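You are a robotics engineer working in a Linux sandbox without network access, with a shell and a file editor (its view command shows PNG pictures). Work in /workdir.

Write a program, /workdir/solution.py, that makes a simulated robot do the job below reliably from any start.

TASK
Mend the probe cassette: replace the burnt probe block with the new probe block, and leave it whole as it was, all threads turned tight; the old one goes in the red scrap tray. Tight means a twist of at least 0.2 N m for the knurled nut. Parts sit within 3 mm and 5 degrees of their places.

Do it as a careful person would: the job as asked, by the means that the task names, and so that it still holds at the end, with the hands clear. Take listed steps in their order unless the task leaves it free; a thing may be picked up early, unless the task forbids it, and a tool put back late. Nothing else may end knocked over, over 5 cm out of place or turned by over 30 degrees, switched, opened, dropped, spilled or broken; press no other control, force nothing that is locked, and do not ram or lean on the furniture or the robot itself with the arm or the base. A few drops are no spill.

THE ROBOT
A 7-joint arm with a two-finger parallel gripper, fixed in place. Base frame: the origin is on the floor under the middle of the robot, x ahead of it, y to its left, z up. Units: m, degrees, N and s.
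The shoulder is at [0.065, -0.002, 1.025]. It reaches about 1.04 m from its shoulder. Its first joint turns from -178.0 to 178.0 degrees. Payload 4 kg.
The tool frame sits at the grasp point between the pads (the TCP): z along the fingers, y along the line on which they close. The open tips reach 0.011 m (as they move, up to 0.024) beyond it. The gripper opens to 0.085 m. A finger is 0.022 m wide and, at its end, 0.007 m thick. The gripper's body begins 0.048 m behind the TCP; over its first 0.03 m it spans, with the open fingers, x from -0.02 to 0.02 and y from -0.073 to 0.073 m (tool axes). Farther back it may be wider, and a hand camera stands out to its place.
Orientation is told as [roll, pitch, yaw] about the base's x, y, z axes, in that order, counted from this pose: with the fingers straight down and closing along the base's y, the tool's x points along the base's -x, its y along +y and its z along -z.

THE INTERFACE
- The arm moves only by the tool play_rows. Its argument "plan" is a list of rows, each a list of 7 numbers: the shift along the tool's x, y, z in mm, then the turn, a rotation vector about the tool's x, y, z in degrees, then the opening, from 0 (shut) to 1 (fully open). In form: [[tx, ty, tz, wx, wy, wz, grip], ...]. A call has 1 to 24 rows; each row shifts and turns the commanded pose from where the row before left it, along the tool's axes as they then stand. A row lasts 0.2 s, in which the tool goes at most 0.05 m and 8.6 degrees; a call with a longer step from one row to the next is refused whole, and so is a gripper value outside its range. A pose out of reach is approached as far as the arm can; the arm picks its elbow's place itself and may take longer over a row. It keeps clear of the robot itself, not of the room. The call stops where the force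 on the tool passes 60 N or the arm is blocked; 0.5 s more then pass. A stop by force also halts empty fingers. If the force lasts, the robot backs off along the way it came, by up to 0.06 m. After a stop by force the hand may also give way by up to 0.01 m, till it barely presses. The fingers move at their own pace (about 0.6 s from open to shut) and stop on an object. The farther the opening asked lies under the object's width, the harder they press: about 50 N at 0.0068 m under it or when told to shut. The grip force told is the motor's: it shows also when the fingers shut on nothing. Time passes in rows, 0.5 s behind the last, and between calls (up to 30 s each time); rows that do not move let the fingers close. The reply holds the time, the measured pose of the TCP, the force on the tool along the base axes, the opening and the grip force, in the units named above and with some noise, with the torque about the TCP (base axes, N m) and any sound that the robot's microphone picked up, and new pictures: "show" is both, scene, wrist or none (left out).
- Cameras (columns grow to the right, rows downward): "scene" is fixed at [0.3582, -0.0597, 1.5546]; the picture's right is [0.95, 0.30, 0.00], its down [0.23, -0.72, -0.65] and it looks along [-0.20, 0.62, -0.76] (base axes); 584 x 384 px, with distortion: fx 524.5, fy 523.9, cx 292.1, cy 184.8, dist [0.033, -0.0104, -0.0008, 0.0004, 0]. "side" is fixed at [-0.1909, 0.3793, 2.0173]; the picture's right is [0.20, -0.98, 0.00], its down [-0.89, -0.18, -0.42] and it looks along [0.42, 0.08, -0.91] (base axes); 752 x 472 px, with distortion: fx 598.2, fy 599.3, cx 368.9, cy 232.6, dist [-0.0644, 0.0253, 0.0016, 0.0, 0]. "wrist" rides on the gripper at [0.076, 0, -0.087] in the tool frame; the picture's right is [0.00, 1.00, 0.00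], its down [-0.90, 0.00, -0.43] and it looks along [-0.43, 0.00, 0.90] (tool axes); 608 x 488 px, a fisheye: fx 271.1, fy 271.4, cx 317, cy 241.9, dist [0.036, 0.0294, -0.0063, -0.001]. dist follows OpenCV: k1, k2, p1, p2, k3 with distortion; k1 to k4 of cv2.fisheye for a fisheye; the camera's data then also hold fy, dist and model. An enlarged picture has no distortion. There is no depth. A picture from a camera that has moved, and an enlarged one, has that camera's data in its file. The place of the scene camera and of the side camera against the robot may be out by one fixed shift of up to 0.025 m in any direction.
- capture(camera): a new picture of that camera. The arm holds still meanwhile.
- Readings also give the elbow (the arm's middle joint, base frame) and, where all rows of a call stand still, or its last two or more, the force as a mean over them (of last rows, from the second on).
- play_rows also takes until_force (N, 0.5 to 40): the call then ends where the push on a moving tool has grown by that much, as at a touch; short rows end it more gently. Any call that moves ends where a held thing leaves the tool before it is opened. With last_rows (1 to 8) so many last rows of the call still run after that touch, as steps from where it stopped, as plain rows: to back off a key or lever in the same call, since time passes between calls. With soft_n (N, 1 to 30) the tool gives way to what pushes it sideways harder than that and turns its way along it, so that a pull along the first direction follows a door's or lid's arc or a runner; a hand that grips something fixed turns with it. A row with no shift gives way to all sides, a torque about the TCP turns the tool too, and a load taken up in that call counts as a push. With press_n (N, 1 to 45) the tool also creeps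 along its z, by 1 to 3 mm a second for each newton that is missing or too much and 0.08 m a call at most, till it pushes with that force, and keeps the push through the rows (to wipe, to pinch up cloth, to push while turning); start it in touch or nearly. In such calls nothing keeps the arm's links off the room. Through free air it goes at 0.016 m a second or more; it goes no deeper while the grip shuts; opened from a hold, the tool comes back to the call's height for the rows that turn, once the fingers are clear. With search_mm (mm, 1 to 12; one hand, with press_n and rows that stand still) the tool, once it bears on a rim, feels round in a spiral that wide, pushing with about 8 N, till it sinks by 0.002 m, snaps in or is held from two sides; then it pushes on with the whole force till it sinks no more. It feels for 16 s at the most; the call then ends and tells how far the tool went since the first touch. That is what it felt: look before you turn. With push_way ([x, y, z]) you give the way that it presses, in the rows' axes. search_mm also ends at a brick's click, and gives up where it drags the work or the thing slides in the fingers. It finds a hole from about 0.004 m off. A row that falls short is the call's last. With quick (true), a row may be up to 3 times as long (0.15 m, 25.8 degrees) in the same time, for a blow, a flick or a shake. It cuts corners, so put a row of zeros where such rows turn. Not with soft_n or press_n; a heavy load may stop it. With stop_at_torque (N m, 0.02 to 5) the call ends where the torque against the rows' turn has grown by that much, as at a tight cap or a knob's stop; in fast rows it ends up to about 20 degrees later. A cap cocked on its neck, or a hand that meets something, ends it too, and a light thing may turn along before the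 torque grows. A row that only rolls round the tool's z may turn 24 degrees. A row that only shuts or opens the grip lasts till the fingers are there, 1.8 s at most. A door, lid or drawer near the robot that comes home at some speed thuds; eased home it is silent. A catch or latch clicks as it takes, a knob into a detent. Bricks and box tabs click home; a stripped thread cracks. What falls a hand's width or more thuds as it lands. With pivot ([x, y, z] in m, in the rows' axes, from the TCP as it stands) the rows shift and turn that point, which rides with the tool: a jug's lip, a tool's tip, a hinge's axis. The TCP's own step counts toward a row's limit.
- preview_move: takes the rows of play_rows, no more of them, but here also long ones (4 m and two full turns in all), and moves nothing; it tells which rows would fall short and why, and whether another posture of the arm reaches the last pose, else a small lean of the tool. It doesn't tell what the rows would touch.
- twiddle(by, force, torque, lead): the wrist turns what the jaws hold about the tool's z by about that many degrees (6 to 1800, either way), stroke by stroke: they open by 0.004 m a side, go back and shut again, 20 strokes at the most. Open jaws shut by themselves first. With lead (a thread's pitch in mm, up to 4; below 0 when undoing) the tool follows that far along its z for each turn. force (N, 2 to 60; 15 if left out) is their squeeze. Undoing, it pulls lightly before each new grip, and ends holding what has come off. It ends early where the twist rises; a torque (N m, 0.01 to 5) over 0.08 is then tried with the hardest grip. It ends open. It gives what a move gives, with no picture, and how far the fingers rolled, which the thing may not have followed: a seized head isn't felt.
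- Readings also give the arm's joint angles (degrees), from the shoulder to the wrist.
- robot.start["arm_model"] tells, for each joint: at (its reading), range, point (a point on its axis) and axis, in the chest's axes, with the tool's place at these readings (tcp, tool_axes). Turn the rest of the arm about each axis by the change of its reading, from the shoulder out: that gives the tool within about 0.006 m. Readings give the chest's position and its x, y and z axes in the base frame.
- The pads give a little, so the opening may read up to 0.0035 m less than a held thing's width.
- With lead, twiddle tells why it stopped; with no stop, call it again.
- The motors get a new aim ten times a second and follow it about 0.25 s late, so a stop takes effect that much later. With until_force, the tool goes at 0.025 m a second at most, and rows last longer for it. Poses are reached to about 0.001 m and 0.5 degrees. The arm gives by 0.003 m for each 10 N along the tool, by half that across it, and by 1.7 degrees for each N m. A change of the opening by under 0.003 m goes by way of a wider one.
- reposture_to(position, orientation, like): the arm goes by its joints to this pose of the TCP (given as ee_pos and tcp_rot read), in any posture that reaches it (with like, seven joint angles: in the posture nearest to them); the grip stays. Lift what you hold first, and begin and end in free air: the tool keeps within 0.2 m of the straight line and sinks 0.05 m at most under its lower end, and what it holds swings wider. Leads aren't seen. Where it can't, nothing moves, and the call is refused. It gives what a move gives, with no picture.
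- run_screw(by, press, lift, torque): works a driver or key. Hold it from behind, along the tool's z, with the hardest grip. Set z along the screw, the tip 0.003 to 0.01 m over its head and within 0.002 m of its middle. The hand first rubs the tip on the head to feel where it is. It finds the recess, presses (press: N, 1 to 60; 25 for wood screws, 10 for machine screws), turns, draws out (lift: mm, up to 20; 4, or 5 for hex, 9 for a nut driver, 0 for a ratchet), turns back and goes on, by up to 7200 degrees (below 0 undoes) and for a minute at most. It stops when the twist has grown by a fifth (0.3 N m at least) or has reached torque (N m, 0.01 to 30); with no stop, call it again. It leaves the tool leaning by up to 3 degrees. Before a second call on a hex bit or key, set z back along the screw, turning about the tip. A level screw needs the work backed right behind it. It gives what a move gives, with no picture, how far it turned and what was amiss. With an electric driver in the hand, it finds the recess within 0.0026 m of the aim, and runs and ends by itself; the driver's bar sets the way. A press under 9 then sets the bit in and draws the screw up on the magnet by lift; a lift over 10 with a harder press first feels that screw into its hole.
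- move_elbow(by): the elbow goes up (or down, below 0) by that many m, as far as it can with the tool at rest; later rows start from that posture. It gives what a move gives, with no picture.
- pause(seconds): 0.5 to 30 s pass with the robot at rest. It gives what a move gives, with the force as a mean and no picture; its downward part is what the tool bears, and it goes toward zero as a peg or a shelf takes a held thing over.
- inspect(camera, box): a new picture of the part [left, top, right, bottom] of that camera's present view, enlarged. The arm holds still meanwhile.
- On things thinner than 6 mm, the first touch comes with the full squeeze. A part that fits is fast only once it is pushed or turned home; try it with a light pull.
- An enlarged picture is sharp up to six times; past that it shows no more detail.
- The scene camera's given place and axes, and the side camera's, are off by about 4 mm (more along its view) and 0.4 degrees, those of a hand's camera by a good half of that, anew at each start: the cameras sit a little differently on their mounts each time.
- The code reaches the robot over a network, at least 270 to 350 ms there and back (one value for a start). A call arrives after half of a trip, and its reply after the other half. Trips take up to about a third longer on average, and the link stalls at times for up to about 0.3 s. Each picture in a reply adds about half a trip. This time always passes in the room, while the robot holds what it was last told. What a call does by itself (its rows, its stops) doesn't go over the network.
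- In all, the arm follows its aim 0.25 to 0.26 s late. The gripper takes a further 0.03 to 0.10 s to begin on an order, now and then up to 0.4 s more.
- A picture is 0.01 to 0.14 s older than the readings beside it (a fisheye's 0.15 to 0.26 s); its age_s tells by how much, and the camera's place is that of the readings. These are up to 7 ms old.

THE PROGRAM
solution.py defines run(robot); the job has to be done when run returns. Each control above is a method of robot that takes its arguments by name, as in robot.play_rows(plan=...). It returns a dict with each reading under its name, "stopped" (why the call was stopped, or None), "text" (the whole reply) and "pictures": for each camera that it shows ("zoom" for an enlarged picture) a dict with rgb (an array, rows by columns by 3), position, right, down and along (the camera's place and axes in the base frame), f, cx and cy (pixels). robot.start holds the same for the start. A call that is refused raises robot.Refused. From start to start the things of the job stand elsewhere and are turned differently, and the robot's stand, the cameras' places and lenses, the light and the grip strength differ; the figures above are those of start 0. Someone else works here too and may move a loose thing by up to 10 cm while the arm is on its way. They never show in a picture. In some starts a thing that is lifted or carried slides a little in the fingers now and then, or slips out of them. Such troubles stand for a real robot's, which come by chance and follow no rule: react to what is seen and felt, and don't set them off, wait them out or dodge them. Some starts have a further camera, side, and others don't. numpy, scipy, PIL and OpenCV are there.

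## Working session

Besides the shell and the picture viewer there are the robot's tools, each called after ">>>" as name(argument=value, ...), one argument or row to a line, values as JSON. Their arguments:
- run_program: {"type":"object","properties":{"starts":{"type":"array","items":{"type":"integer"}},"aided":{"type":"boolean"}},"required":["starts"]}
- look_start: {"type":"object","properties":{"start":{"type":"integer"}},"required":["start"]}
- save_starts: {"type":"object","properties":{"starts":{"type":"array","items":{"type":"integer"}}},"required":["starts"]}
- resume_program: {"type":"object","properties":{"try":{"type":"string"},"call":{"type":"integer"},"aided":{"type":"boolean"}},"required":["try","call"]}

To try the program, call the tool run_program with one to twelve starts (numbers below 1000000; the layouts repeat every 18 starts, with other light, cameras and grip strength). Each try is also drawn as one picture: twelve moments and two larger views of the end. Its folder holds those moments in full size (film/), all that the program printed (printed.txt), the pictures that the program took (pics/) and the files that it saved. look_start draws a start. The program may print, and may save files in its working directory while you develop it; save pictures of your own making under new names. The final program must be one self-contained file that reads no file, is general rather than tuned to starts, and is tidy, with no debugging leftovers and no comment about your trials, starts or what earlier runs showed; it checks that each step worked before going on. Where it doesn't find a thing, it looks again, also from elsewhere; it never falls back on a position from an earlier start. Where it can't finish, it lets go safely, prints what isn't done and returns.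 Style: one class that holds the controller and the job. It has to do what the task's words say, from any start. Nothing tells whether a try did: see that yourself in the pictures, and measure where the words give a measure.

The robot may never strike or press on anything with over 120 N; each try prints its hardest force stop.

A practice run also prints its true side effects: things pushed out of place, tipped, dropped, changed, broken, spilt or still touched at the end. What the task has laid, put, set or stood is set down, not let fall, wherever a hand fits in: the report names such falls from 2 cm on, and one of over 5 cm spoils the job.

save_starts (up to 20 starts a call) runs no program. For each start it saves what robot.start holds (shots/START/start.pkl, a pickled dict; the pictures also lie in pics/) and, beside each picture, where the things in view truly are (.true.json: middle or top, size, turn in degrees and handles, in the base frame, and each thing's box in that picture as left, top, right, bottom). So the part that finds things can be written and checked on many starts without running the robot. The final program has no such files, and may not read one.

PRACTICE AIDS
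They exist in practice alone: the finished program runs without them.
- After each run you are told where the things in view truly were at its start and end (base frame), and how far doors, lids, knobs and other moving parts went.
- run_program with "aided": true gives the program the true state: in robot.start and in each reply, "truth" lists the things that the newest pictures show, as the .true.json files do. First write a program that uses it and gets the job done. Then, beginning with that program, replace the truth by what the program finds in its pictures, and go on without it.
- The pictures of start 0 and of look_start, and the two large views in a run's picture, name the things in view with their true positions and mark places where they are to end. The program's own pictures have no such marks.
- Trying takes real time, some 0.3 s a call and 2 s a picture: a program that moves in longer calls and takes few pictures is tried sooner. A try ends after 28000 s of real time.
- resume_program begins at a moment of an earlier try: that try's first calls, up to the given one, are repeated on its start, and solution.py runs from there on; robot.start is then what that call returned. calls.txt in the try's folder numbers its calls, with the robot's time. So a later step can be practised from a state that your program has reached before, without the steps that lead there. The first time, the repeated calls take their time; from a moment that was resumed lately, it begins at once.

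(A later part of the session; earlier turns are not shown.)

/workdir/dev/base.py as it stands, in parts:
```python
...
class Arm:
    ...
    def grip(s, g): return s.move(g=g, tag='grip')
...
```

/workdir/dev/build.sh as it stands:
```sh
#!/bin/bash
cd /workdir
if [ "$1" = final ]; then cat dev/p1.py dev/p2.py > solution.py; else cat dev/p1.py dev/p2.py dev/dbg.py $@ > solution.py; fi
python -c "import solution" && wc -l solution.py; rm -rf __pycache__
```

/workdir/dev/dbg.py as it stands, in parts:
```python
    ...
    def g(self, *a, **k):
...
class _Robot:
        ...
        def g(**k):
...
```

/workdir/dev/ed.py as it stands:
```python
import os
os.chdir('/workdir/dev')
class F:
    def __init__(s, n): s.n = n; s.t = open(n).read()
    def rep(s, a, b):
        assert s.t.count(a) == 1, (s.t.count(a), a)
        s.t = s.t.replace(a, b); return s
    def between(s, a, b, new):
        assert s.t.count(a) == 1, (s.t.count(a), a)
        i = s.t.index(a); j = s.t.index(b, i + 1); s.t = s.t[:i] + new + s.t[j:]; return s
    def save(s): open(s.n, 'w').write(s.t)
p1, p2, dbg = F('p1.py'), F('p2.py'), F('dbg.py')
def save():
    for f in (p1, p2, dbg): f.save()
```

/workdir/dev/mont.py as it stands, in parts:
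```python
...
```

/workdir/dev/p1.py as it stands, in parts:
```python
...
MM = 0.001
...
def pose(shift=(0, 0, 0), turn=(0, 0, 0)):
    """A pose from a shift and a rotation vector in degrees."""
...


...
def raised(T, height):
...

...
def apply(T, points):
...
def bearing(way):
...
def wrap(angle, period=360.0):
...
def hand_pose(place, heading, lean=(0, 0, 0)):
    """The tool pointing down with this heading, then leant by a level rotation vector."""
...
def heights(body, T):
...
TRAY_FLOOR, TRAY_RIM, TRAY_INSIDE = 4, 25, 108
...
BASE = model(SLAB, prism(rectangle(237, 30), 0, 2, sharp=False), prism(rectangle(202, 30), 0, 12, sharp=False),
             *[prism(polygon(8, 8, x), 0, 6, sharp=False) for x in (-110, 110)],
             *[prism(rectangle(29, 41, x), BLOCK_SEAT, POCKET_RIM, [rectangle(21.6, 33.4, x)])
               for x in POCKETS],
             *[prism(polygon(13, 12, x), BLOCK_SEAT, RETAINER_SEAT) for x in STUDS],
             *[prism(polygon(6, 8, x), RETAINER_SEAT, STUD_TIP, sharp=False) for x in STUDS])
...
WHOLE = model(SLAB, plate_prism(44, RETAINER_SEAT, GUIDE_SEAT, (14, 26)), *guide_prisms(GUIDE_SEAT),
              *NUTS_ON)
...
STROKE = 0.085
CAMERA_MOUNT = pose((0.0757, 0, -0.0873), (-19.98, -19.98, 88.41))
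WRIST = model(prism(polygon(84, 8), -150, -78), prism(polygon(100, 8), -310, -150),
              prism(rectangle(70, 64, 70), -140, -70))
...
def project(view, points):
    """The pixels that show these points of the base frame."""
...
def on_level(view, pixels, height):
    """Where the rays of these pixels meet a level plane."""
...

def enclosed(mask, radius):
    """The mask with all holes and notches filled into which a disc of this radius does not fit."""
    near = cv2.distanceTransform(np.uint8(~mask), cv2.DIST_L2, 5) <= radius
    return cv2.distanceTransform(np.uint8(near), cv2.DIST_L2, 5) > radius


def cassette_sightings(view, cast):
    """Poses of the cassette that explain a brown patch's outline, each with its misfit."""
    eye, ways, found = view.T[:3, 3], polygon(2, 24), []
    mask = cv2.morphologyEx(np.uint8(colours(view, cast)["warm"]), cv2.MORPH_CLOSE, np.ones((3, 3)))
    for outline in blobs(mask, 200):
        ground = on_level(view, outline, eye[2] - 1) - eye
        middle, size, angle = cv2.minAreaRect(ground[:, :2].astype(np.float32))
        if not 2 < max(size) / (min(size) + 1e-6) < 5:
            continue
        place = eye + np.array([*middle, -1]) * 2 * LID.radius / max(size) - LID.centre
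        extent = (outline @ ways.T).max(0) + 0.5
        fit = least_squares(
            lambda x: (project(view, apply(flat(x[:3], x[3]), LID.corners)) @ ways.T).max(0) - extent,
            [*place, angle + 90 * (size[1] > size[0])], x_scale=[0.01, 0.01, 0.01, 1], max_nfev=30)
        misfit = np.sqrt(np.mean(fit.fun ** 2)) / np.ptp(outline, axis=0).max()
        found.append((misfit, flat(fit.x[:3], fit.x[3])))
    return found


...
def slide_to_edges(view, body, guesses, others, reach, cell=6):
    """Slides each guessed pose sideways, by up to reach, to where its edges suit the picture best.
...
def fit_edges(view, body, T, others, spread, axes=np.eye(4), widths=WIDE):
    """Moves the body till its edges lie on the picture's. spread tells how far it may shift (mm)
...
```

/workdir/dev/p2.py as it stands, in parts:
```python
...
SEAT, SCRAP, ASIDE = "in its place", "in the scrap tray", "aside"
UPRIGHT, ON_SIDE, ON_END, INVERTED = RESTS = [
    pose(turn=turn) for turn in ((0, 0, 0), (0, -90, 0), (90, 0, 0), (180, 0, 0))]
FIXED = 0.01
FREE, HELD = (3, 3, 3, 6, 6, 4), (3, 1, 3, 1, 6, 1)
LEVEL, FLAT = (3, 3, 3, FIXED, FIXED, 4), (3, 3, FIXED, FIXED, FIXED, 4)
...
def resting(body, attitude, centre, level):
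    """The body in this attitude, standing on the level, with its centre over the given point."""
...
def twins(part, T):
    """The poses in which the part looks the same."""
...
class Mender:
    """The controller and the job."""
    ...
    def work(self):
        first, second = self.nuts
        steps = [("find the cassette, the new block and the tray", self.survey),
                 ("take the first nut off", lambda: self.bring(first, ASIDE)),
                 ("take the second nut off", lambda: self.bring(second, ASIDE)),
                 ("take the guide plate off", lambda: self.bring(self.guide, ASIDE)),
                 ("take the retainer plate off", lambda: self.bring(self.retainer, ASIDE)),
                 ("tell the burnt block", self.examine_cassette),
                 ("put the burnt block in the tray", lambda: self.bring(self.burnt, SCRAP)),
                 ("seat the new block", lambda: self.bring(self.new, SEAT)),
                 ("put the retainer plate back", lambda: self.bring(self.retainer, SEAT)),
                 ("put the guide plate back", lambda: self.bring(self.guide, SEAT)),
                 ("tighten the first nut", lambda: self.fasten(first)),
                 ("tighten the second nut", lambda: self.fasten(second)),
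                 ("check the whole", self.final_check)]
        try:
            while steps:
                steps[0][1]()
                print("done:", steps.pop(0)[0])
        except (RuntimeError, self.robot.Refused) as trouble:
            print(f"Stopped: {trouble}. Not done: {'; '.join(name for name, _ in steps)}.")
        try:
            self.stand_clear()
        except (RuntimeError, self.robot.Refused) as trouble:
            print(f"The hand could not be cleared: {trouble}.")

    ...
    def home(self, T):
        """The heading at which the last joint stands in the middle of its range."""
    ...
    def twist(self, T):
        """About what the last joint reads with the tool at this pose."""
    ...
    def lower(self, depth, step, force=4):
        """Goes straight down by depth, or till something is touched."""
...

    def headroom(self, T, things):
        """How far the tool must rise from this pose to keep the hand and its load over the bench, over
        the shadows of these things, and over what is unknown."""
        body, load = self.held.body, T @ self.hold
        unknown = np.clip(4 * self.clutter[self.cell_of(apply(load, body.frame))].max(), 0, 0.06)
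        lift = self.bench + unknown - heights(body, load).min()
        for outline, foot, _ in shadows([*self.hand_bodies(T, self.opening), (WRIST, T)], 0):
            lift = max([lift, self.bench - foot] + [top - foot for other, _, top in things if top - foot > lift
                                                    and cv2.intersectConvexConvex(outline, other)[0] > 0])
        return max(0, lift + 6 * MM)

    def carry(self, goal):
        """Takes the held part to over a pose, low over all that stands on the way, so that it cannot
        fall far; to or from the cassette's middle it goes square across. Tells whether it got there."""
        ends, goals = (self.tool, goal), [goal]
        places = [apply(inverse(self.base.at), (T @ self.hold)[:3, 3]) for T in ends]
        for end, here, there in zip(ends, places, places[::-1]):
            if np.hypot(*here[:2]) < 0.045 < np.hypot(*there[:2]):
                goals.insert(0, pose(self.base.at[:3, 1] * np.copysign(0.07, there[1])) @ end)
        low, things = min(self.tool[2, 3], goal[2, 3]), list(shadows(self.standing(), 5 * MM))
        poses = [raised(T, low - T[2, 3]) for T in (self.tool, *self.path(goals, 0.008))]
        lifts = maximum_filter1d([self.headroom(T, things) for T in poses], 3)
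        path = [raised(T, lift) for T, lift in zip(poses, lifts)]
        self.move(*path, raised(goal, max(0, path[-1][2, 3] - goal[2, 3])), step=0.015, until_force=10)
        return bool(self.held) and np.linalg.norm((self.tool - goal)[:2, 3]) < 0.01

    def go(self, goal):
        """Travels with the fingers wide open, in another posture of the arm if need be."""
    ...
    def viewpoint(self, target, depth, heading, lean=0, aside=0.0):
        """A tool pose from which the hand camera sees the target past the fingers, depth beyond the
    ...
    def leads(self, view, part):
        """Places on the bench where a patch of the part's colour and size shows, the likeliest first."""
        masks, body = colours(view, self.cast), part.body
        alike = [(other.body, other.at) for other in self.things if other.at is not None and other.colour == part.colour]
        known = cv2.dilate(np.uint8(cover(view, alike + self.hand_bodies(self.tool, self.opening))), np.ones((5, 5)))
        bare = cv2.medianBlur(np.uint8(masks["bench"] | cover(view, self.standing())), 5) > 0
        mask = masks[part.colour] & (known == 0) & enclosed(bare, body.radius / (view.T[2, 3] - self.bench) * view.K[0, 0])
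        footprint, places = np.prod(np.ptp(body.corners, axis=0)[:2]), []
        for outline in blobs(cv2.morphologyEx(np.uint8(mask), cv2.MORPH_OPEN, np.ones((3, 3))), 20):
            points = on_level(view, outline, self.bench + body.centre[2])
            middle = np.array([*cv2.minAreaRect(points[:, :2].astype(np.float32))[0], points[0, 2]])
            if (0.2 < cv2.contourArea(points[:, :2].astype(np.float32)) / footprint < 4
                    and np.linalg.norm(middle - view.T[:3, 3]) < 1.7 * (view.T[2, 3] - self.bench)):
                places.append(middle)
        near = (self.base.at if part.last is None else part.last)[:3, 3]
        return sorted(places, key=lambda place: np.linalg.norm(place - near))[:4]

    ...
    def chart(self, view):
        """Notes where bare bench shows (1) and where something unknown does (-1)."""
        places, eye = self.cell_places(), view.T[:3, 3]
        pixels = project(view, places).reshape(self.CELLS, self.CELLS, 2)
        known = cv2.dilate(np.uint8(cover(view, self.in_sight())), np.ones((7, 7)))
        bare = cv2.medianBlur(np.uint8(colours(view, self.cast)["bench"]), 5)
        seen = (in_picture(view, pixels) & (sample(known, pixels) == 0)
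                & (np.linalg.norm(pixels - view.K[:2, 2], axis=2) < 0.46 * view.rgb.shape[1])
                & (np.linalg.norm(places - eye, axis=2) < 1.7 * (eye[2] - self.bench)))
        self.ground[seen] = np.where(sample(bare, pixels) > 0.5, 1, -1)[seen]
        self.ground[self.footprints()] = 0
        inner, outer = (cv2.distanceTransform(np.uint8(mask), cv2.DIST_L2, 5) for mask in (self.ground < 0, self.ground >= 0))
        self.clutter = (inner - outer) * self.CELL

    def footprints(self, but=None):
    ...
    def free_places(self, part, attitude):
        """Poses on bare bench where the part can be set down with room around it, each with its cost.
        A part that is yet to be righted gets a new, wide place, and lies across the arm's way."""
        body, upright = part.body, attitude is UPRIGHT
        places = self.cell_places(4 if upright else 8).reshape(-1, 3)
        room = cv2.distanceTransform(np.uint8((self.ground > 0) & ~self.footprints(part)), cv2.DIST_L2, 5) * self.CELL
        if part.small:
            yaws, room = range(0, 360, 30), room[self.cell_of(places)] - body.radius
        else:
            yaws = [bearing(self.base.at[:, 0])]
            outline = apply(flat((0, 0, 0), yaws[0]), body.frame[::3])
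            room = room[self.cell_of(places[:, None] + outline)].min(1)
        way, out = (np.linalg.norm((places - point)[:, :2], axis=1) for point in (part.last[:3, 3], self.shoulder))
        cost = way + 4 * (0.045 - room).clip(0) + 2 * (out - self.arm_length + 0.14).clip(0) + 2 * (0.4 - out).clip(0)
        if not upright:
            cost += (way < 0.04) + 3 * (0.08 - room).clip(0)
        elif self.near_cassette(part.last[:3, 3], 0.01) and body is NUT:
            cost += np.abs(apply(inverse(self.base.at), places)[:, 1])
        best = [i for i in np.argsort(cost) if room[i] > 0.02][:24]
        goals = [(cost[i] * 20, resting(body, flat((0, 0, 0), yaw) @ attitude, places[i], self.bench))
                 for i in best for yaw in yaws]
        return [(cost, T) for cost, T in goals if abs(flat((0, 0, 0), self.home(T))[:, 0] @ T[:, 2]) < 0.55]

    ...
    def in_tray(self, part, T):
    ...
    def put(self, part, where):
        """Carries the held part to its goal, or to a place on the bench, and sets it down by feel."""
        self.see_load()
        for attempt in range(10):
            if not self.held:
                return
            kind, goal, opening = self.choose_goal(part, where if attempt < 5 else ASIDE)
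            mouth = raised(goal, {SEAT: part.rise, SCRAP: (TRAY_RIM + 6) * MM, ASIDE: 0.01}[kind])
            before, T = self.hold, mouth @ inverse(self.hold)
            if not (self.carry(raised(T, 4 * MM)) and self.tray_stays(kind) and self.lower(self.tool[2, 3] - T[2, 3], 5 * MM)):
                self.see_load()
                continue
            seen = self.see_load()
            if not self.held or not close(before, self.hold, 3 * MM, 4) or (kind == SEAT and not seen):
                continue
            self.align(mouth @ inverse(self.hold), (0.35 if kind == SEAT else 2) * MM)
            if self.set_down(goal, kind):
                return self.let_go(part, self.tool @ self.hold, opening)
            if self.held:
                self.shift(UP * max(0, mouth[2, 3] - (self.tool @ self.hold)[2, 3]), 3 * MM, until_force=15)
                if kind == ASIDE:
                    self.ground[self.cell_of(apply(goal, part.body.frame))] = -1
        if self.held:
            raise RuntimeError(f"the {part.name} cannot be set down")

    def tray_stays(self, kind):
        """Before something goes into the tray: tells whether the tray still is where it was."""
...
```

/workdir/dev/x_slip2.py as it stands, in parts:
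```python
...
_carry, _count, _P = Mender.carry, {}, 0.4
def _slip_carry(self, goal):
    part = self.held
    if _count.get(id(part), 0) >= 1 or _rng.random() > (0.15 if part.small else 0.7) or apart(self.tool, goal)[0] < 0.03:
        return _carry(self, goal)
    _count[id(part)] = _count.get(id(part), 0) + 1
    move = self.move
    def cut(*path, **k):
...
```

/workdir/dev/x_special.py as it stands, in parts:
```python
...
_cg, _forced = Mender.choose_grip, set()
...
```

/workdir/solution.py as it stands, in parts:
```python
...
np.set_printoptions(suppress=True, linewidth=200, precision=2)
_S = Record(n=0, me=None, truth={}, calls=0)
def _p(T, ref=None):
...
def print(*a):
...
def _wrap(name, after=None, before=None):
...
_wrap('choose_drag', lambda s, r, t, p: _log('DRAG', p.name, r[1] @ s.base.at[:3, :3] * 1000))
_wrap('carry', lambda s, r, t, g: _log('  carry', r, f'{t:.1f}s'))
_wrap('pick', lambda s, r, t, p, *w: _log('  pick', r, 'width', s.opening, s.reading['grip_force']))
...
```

View /tmp/m.png

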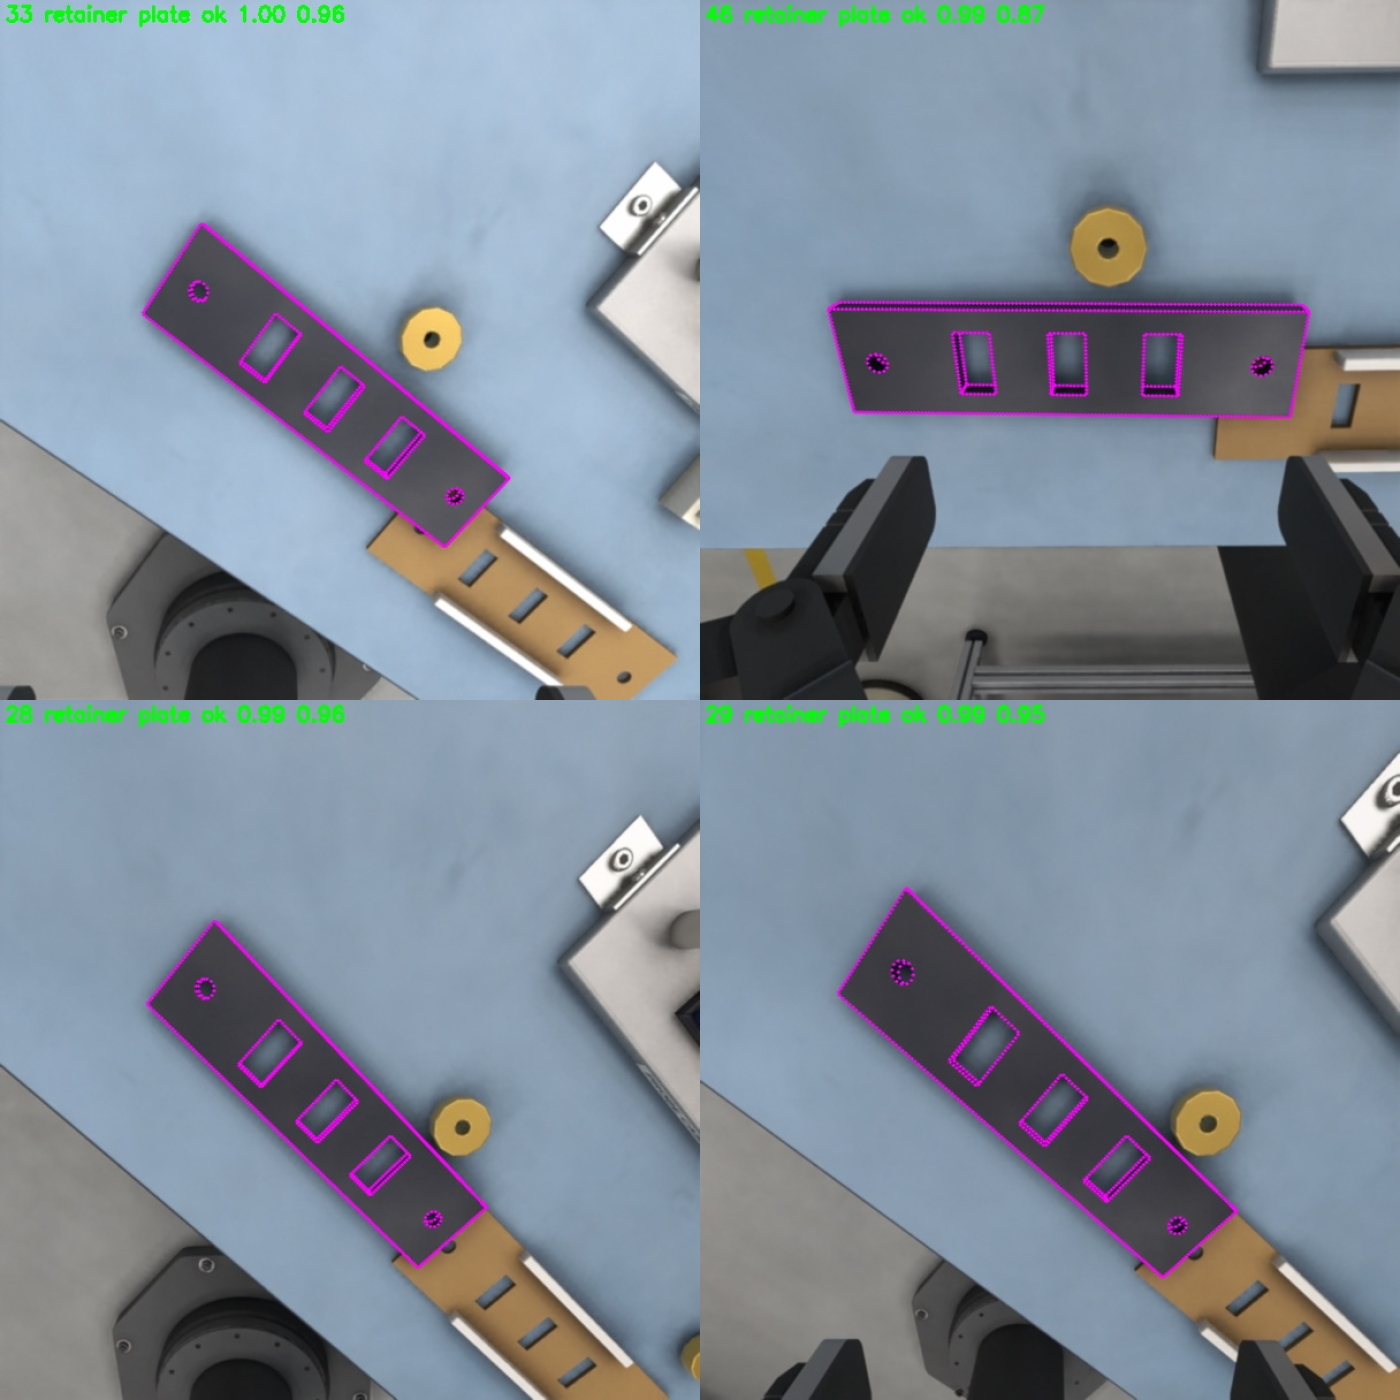

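```bash
cd /workdir; python dev/mont.py /tmp/m.png 3 520 runs/018_start6/pics/{037,238}_zoom.png runs/018_start6/ov_040.jpg runs/018_start12/pics/037_zoom.png runs/018_start12/ov_045.jpg runs/018_start6/pics/232_zoom.png
```

```text
(no output)
```

View /tmp/m.png

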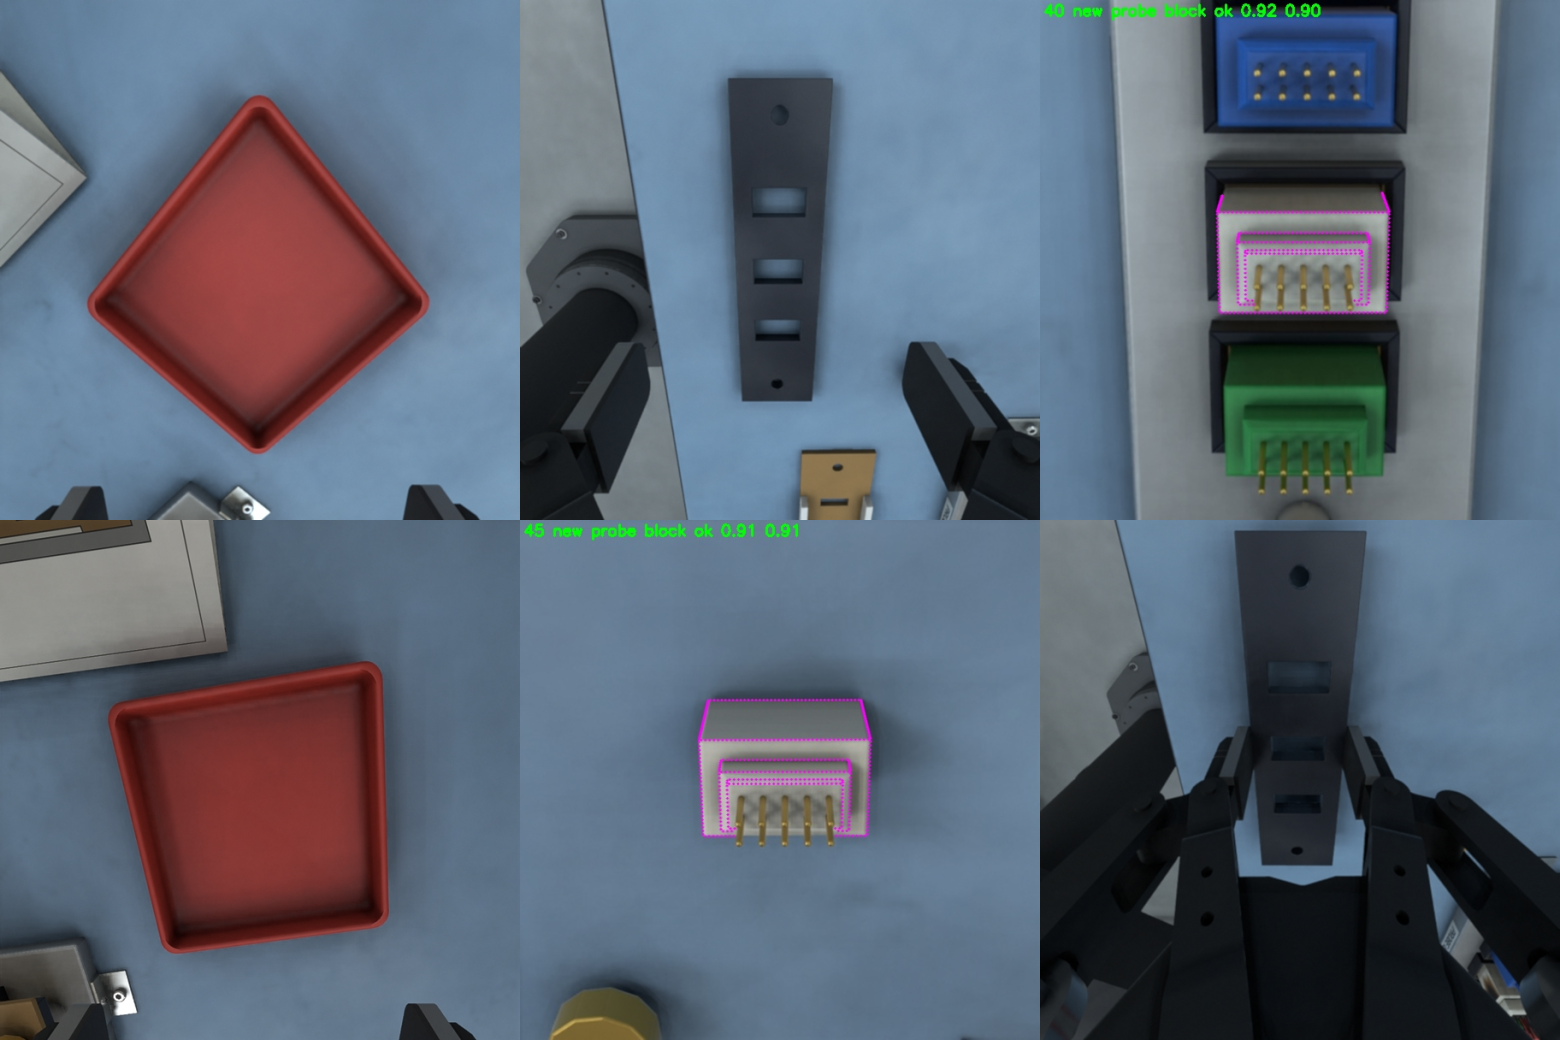

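```bash
cd /workdir; grep -l -i leaflet dev/*.py; ls runs | head -20 | tr '\n' ' '; cat runs/001_*/calls.txt | head -30 | cut -c1-200; ls runs/001_*/pics runs/002_*/pics | head -60 | tr '\n' ' '
```

```text
002_start8 003_start8 004_start8 005_start8 006_start8 007_start8 008_start8 009_start8 010_start8 011_start8 012_start8 013_start11 013_start3 013_start7 013_start9 014_start7 015_start0 015_start1 015_start10 015_start11 runs/002_start8/pics: 000_scene.json 000_scene.png 000_side.json 000_side.png 000_wrist.json 000_wrist.png 001_zoom.json 001_zoom.png 002_zoom.json 002_zoom.png 003_zoom.json 003_zoom.png 004_zoom.json 004_zoom.png 005_zoom.json 005_zoom.png 009_wrist.json 009_wrist.png 010_zoom.json 010_zoom.png 015_wrist.json 015_wrist.png 016_zoom.json 016_zoom.png 021_wrist.json 021_wrist.png 022_zoom.json 022_zoom.png 027_wrist.json 027_wrist.png 028_zoom.json 028_zoom.png cat: 'runs/001_*/calls.txt': No such file or directory
ls: cannot access 'runs/001_*/pics': No such file or directory
```

View /workdir/start0/pics/000_scene.png

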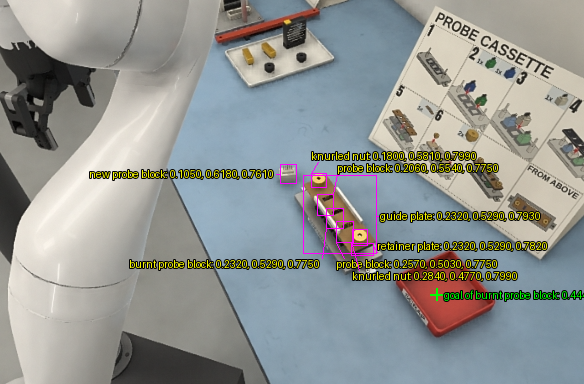

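```bash
cd /workdir; python dev/mont.py /tmp/m.png 3 620 runs/002_start8/pics/00{1,2,3,4,5}_zoom.png
```

```text
(no output)
```

View /tmp/m.png

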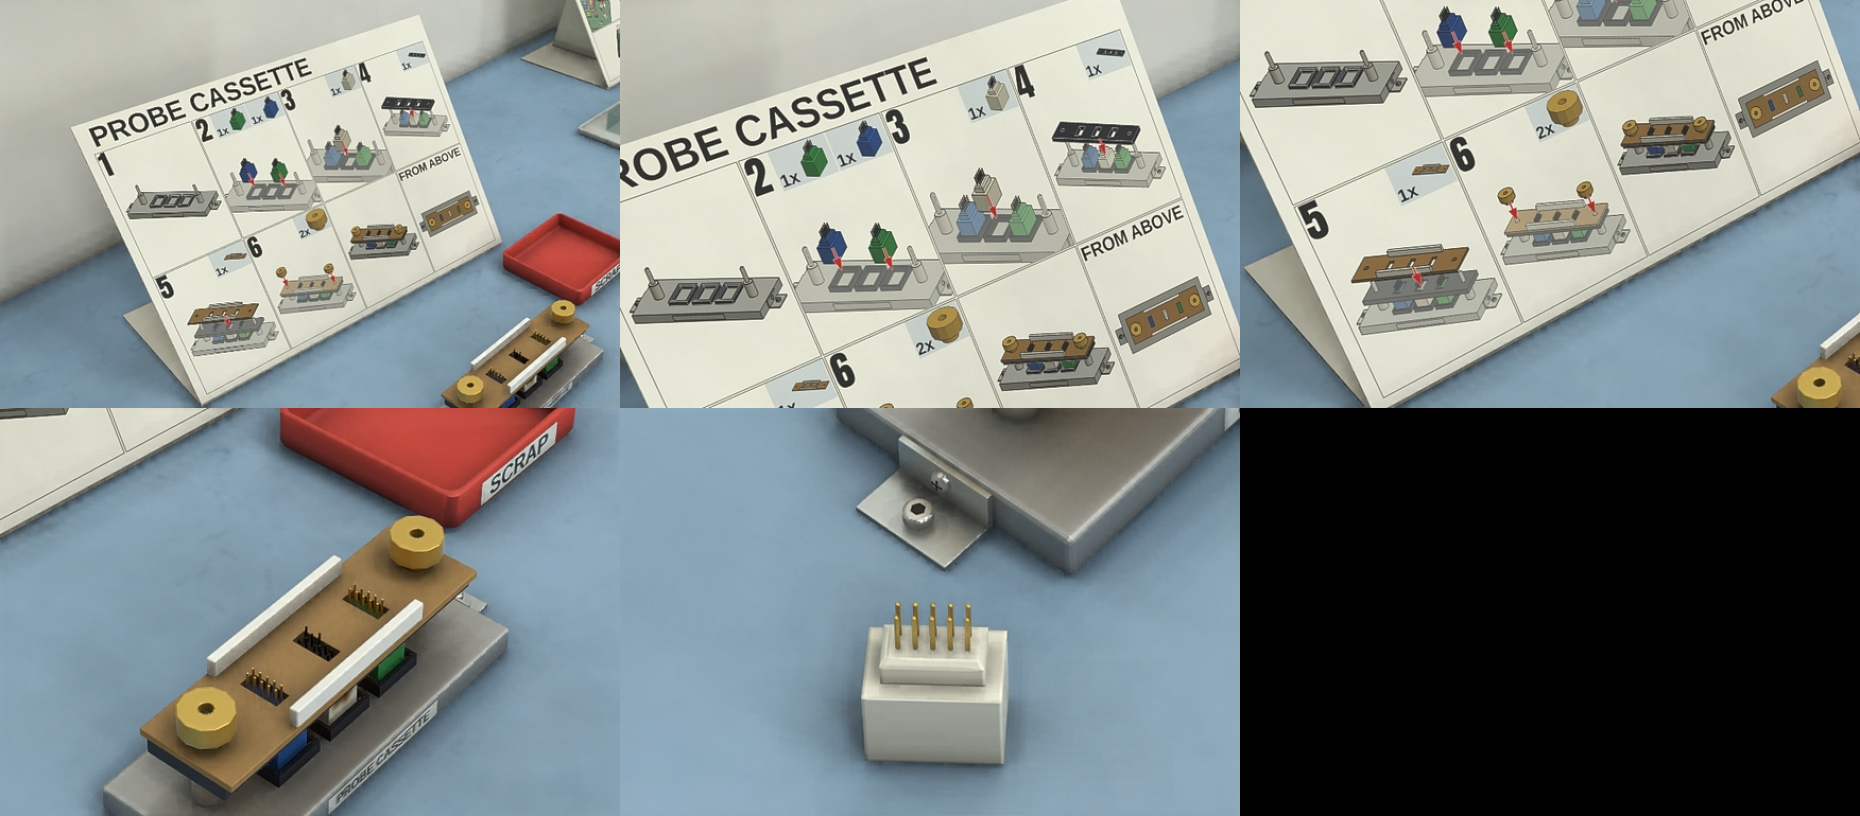

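```bash
cd /workdir/dev; python - <<'E'
from ed import *
p1.rep("CAMERA_MOUNT = pose((0.0757, 0, -0.0873), (-19.98, -19.98, 88.41))\n", "")
dbg.rep("_S = Record(n=0", "CAMERA_MOUNT = pose((0.0757, 0, -0.0873), (-19.98, -19.98, 88.41))\n_S = Record(n=0")
p2.rep('''        except (RuntimeError, self.robot.Refused) as trouble:
            print(f"Stopped''', '''        except Exception as trouble:
            print(f"Stopped''')
p2.rep('''        except (RuntimeError, self.robot.Refused) as trouble:
            print(f"The hand''', '''        except self.robot.Refused as trouble:
            print(f"The hand''')
p2.rep("def headroom(self, T, things):", "def headroom(self, T, things, spare):")
p2.rep("return max(0, lift + 6 * MM)", "return max(0, lift + spare)")
p2.rep("def carry(self, goal):", "def carry(self, goal, spare):")
p2.rep("self.headroom(T, things) for T", "self.headroom(T, things, spare) for T")
p2.rep('''            if not (self.carry(raised(T, 4 * MM)) and self.tray_stays(kind) and self.lower(self.tool[2, 3] - T[2, 3], 5 * MM)):
''','''            if not (self.carry(raised(T, 4 * MM), (6 + 2 * attempt) * MM) and self.tray_stays(kind)
                    and self.lower(self.tool[2, 3] - T[2, 3], 5 * MM)):
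''')
dbg.rep("_wrap('carry', lambda s, r, t, g:", "_wrap('carry', lambda s, r, t, g, sp:")
save()
E
sed -i 's/def _slip_carry(self, goal):/def _slip_carry(self, goal, spare):/; s/_carry(self, goal)$/_carry(self, goal, spare)/' x_slip.py x_slip2.py; grep -n "_carry(" x_slip2.py; cd ..; dev/build.sh final; awk 'length > 120 {print FILENAME": "FNR": "length": "$0}' dev/p1.py dev/p2.py; python -m pyflakes solution.py 2>&1 | head; python - <<'E'
import re,ast
t=open('/workdir/solution.py').read()
tree=ast.parse(t)
names=set()
for n in ast.walk(tree):
    if isinstance(n,(ast.FunctionDef,)): names.add(n.name)
for n in tree.body:
    if isinstance(n,ast.Assign):
        for x in ast.walk(n):
            if isinstance(x,ast.Name) and isinstance(x.ctx,ast.Store): names.add(x.id)
print([n for n in names if len(re.findall(r'\b'+n+r'\b',t))<2])
E
```

```text
5:def _slip_carry(self, goal, spare):
8:        return _carry(self, goal, spare)
23:    return _carry(self, goal, spare)
1448 solution.py
dev/p2.py: 157: 121:         along = min(twins(self.base, self.base.at), key=lambda T: abs(self.twist(hand_pose(T[:3, 3], bearing(T[:, 0])))))
dev/p2.py: 397: 121:         fits = [fit_edges(view, WHOLE, T, others, FREE) for T in slide_to_edges(view, WHOLE, guesses, others, reach)[:4]]
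dev/p2.py: 515: 121:         alike = [(other.body, other.at) for other in self.things if other.at is not None and other.colour == part.colour]
dev/p2.py: 518: 123:         mask = masks[part.colour] & (known == 0) & enclosed(bare, body.radius / (view.T[2, 3] - self.bench) * view.K[0, 0])
dev/p2.py: 540: 122:             centre = on_level(view, project(view, place), apply(resting(body, attitude, place, floor), body.centre)[2])[0]
dev/p2.py: 599: 126:         inner, outer = (cv2.distanceTransform(np.uint8(mask), cv2.DIST_L2, 5) for mask in (self.ground < 0, self.ground >= 0))
dev/p2.py: 723: 121:             return self.in_tray(part, part.at) and heights(part.body, part.at).min() < self.bench + (TRAY_FLOOR + 4) * MM
dev/p2.py: 884: 129:         steps = [np.zeros(6)] * (opening != self.order) + [np.array([0, 0, lead / 360, 0, 0, 1]) * angle / max(count, 1)] * count
dev/p2.py: 893: 121:         start = min((T @ grip.tool for T in twins(nut, nut.at)), key=lambda T: abs(self.twist(T) - way * self.SWING / 2))
python3.13: No module named pyflakes
['run', 'ON_END', 'ON_SIDE', '__init__', 'INVERTED']
```

```bash
cd /workdir/dev; python - <<'E'
from ed import *
p2.rep('''UPRIGHT, ON_SIDE, ON_END, INVERTED = RESTS = [
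    pose(turn=turn) for turn in ((0, 0, 0), (0, -90, 0), (90, 0, 0), (180, 0, 0))]
FIXED = 0.01
''','''RESTS = [pose(turn=turn) for turn in ((0, 0, 0), (0, -90, 0), (90, 0, 0), (180, 0, 0))]
UPRIGHT = RESTS[0]

# How far a fit may shift a part (mm) and turn it (degrees).
FIXED = 0.01
''')
p2.rep('''        along = min(twins(self.base, self.base.at), key=lambda T: abs(self.twist(hand_pose(T[:3, 3], bearing(T[:, 0])))))
        centre = apply(self.base.at, BASE.centre)
        for turn in (0, 90, -90):
            self.go(self.viewpoint(centre, 0.12, bearing(along[:, 0]) + turn))
''','''        centre, home = apply(self.base.at, BASE.centre), self.home(self.base.at)
        along = home + wrap(bearing(self.base.at[:, 0]) - home, 180)
        for heading in (along, along - np.copysign(90, along - home), home):
            self.go(self.viewpoint(centre, 0.12, heading))
''')
p2.rep('''        fits = [fit_edges(view, WHOLE, T, others, FREE) for T in slide_to_edges(view, WHOLE, guesses, others, reach)[:4]]
''','''        fits = [fit_edges(view, WHOLE, T, others, FREE)
                for T in slide_to_edges(view, WHOLE, guesses, others, reach)[:4]]
''')
p2.rep('''        alike = [(other.body, other.at) for other in self.things if other.at is not None and other.colour == part.colour]
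''','''        alike = [(other.body, other.at) for other in self.things
                 if other.at is not None and other.colour == part.colour]
''')
p2.rep('''        mask = masks[part.colour] & (known == 0) & enclosed(bare, body.radius / (view.T[2, 3] - self.bench) * view.K[0, 0])
''','''        height = view.T[2, 3] - self.bench
        mask = masks[part.colour] & (known == 0) & enclosed(bare, body.radius / height * view.K[0, 0])
''')
p2.rep("np.linalg.norm(middle - view.T[:3, 3]) < 1.7 * (view.T[2, 3] - self.bench)):", "np.linalg.norm(middle - view.T[:3, 3]) < 1.7 * height):")
p2.rep('''            centre = on_level(view, project(view, place), apply(resting(body, attitude, place, floor), body.centre)[2])[0]
''','''            height = apply(resting(body, attitude, place, floor), body.centre)[2]
            centre = on_level(view, project(view, place), height)[0]
''')
p2.rep('''        inner, outer = (cv2.distanceTransform(np.uint8(mask), cv2.DIST_L2, 5) for mask in (self.ground < 0, self.ground >= 0))
        self.clutter = (inner - outer) * self.CELL
''','''        self.clutter = (depth_in(self.ground < 0) - depth_in(self.ground >= 0)) * self.CELL
''')
p2.rep("room = cv2.distanceTransform(np.uint8((self.ground > 0) & ~self.footprints(part)), cv2.DIST_L2, 5) * self.CELL", "room = depth_in((self.ground > 0) & ~self.footprints(part)) * self.CELL")
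p1.between("def enclosed(", "def cassette_sightings", '''def depth_in(mask):
    """How far each pixel lies inside the mask."""
    return cv2.distanceTransform(np.uint8(mask), cv2.DIST_L2, 5)


def enclosed(mask, radius):
    """The mask with all holes and notches filled into which a disc of this radius does not fit."""
    return depth_in(depth_in(~mask) <= radius) > radius


''')
p2.rep('''        """Notes where bare bench shows (1) and where something unknown does (-1)."""''', '''        """Notes in ground where bare bench shows (1) and where something unknown does (-1), and in
        clutter how deep each place lies within the unknown."""''')
p2.rep('''            return self.in_tray(part, part.at) and heights(part.body, part.at).min() < self.bench + (TRAY_FLOOR + 4) * MM
''','''            foot = heights(part.body, part.at).min() - self.bench
            return self.in_tray(part, part.at) and foot < (TRAY_FLOOR + 4) * MM
''')
p2.rep('''        steps = [np.zeros(6)] * (opening != self.order) + [np.array([0, 0, lead / 360, 0, 0, 1]) * angle / max(count, 1)] * count
''','''        step = np.array([0, 0, lead / 360, 0, 0, 1]) * angle / max(count, 1)
        steps = [np.zeros(6)] * (opening != self.order) + [step] * count
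''')
p2.rep('''        start = min((T @ grip.tool for T in twins(nut, nut.at)), key=lambda T: abs(self.twist(T) - way * self.SWING / 2))
''','''        start = min((T @ grip.tool for T in twins(nut, nut.at)),
                    key=lambda T: abs(self.twist(T) - way * self.SWING / 2))
''')
save()
E
cat >> x_special.py <<'E'
_cg2 = Mender.choose_grip
def _crown(self, part, where):
    if where == SEAT and part is self.new and part.name not in _forced:
        _forced.add(part.name); grips = part.grips
        part.grips = [g for g in grips if g.cost >= 20]
        try: return _cg2(self, part, where)
        finally: part.grips = grips
    return _cg2(self, part, where)
Mender.choose_grip = _crown
E
sed -i 's/(0.15 if part.small else 0.7)/(0.5 if part.body is BLOCK else 0.1 if part.small else 0.4)/' x_slip2.py; cd ..; awk 'length > 120' dev/p1.py dev/p2.py; dev/build.sh dev/x_special.py dev/x_slip2.py
```

```text
1599 solution.py
```

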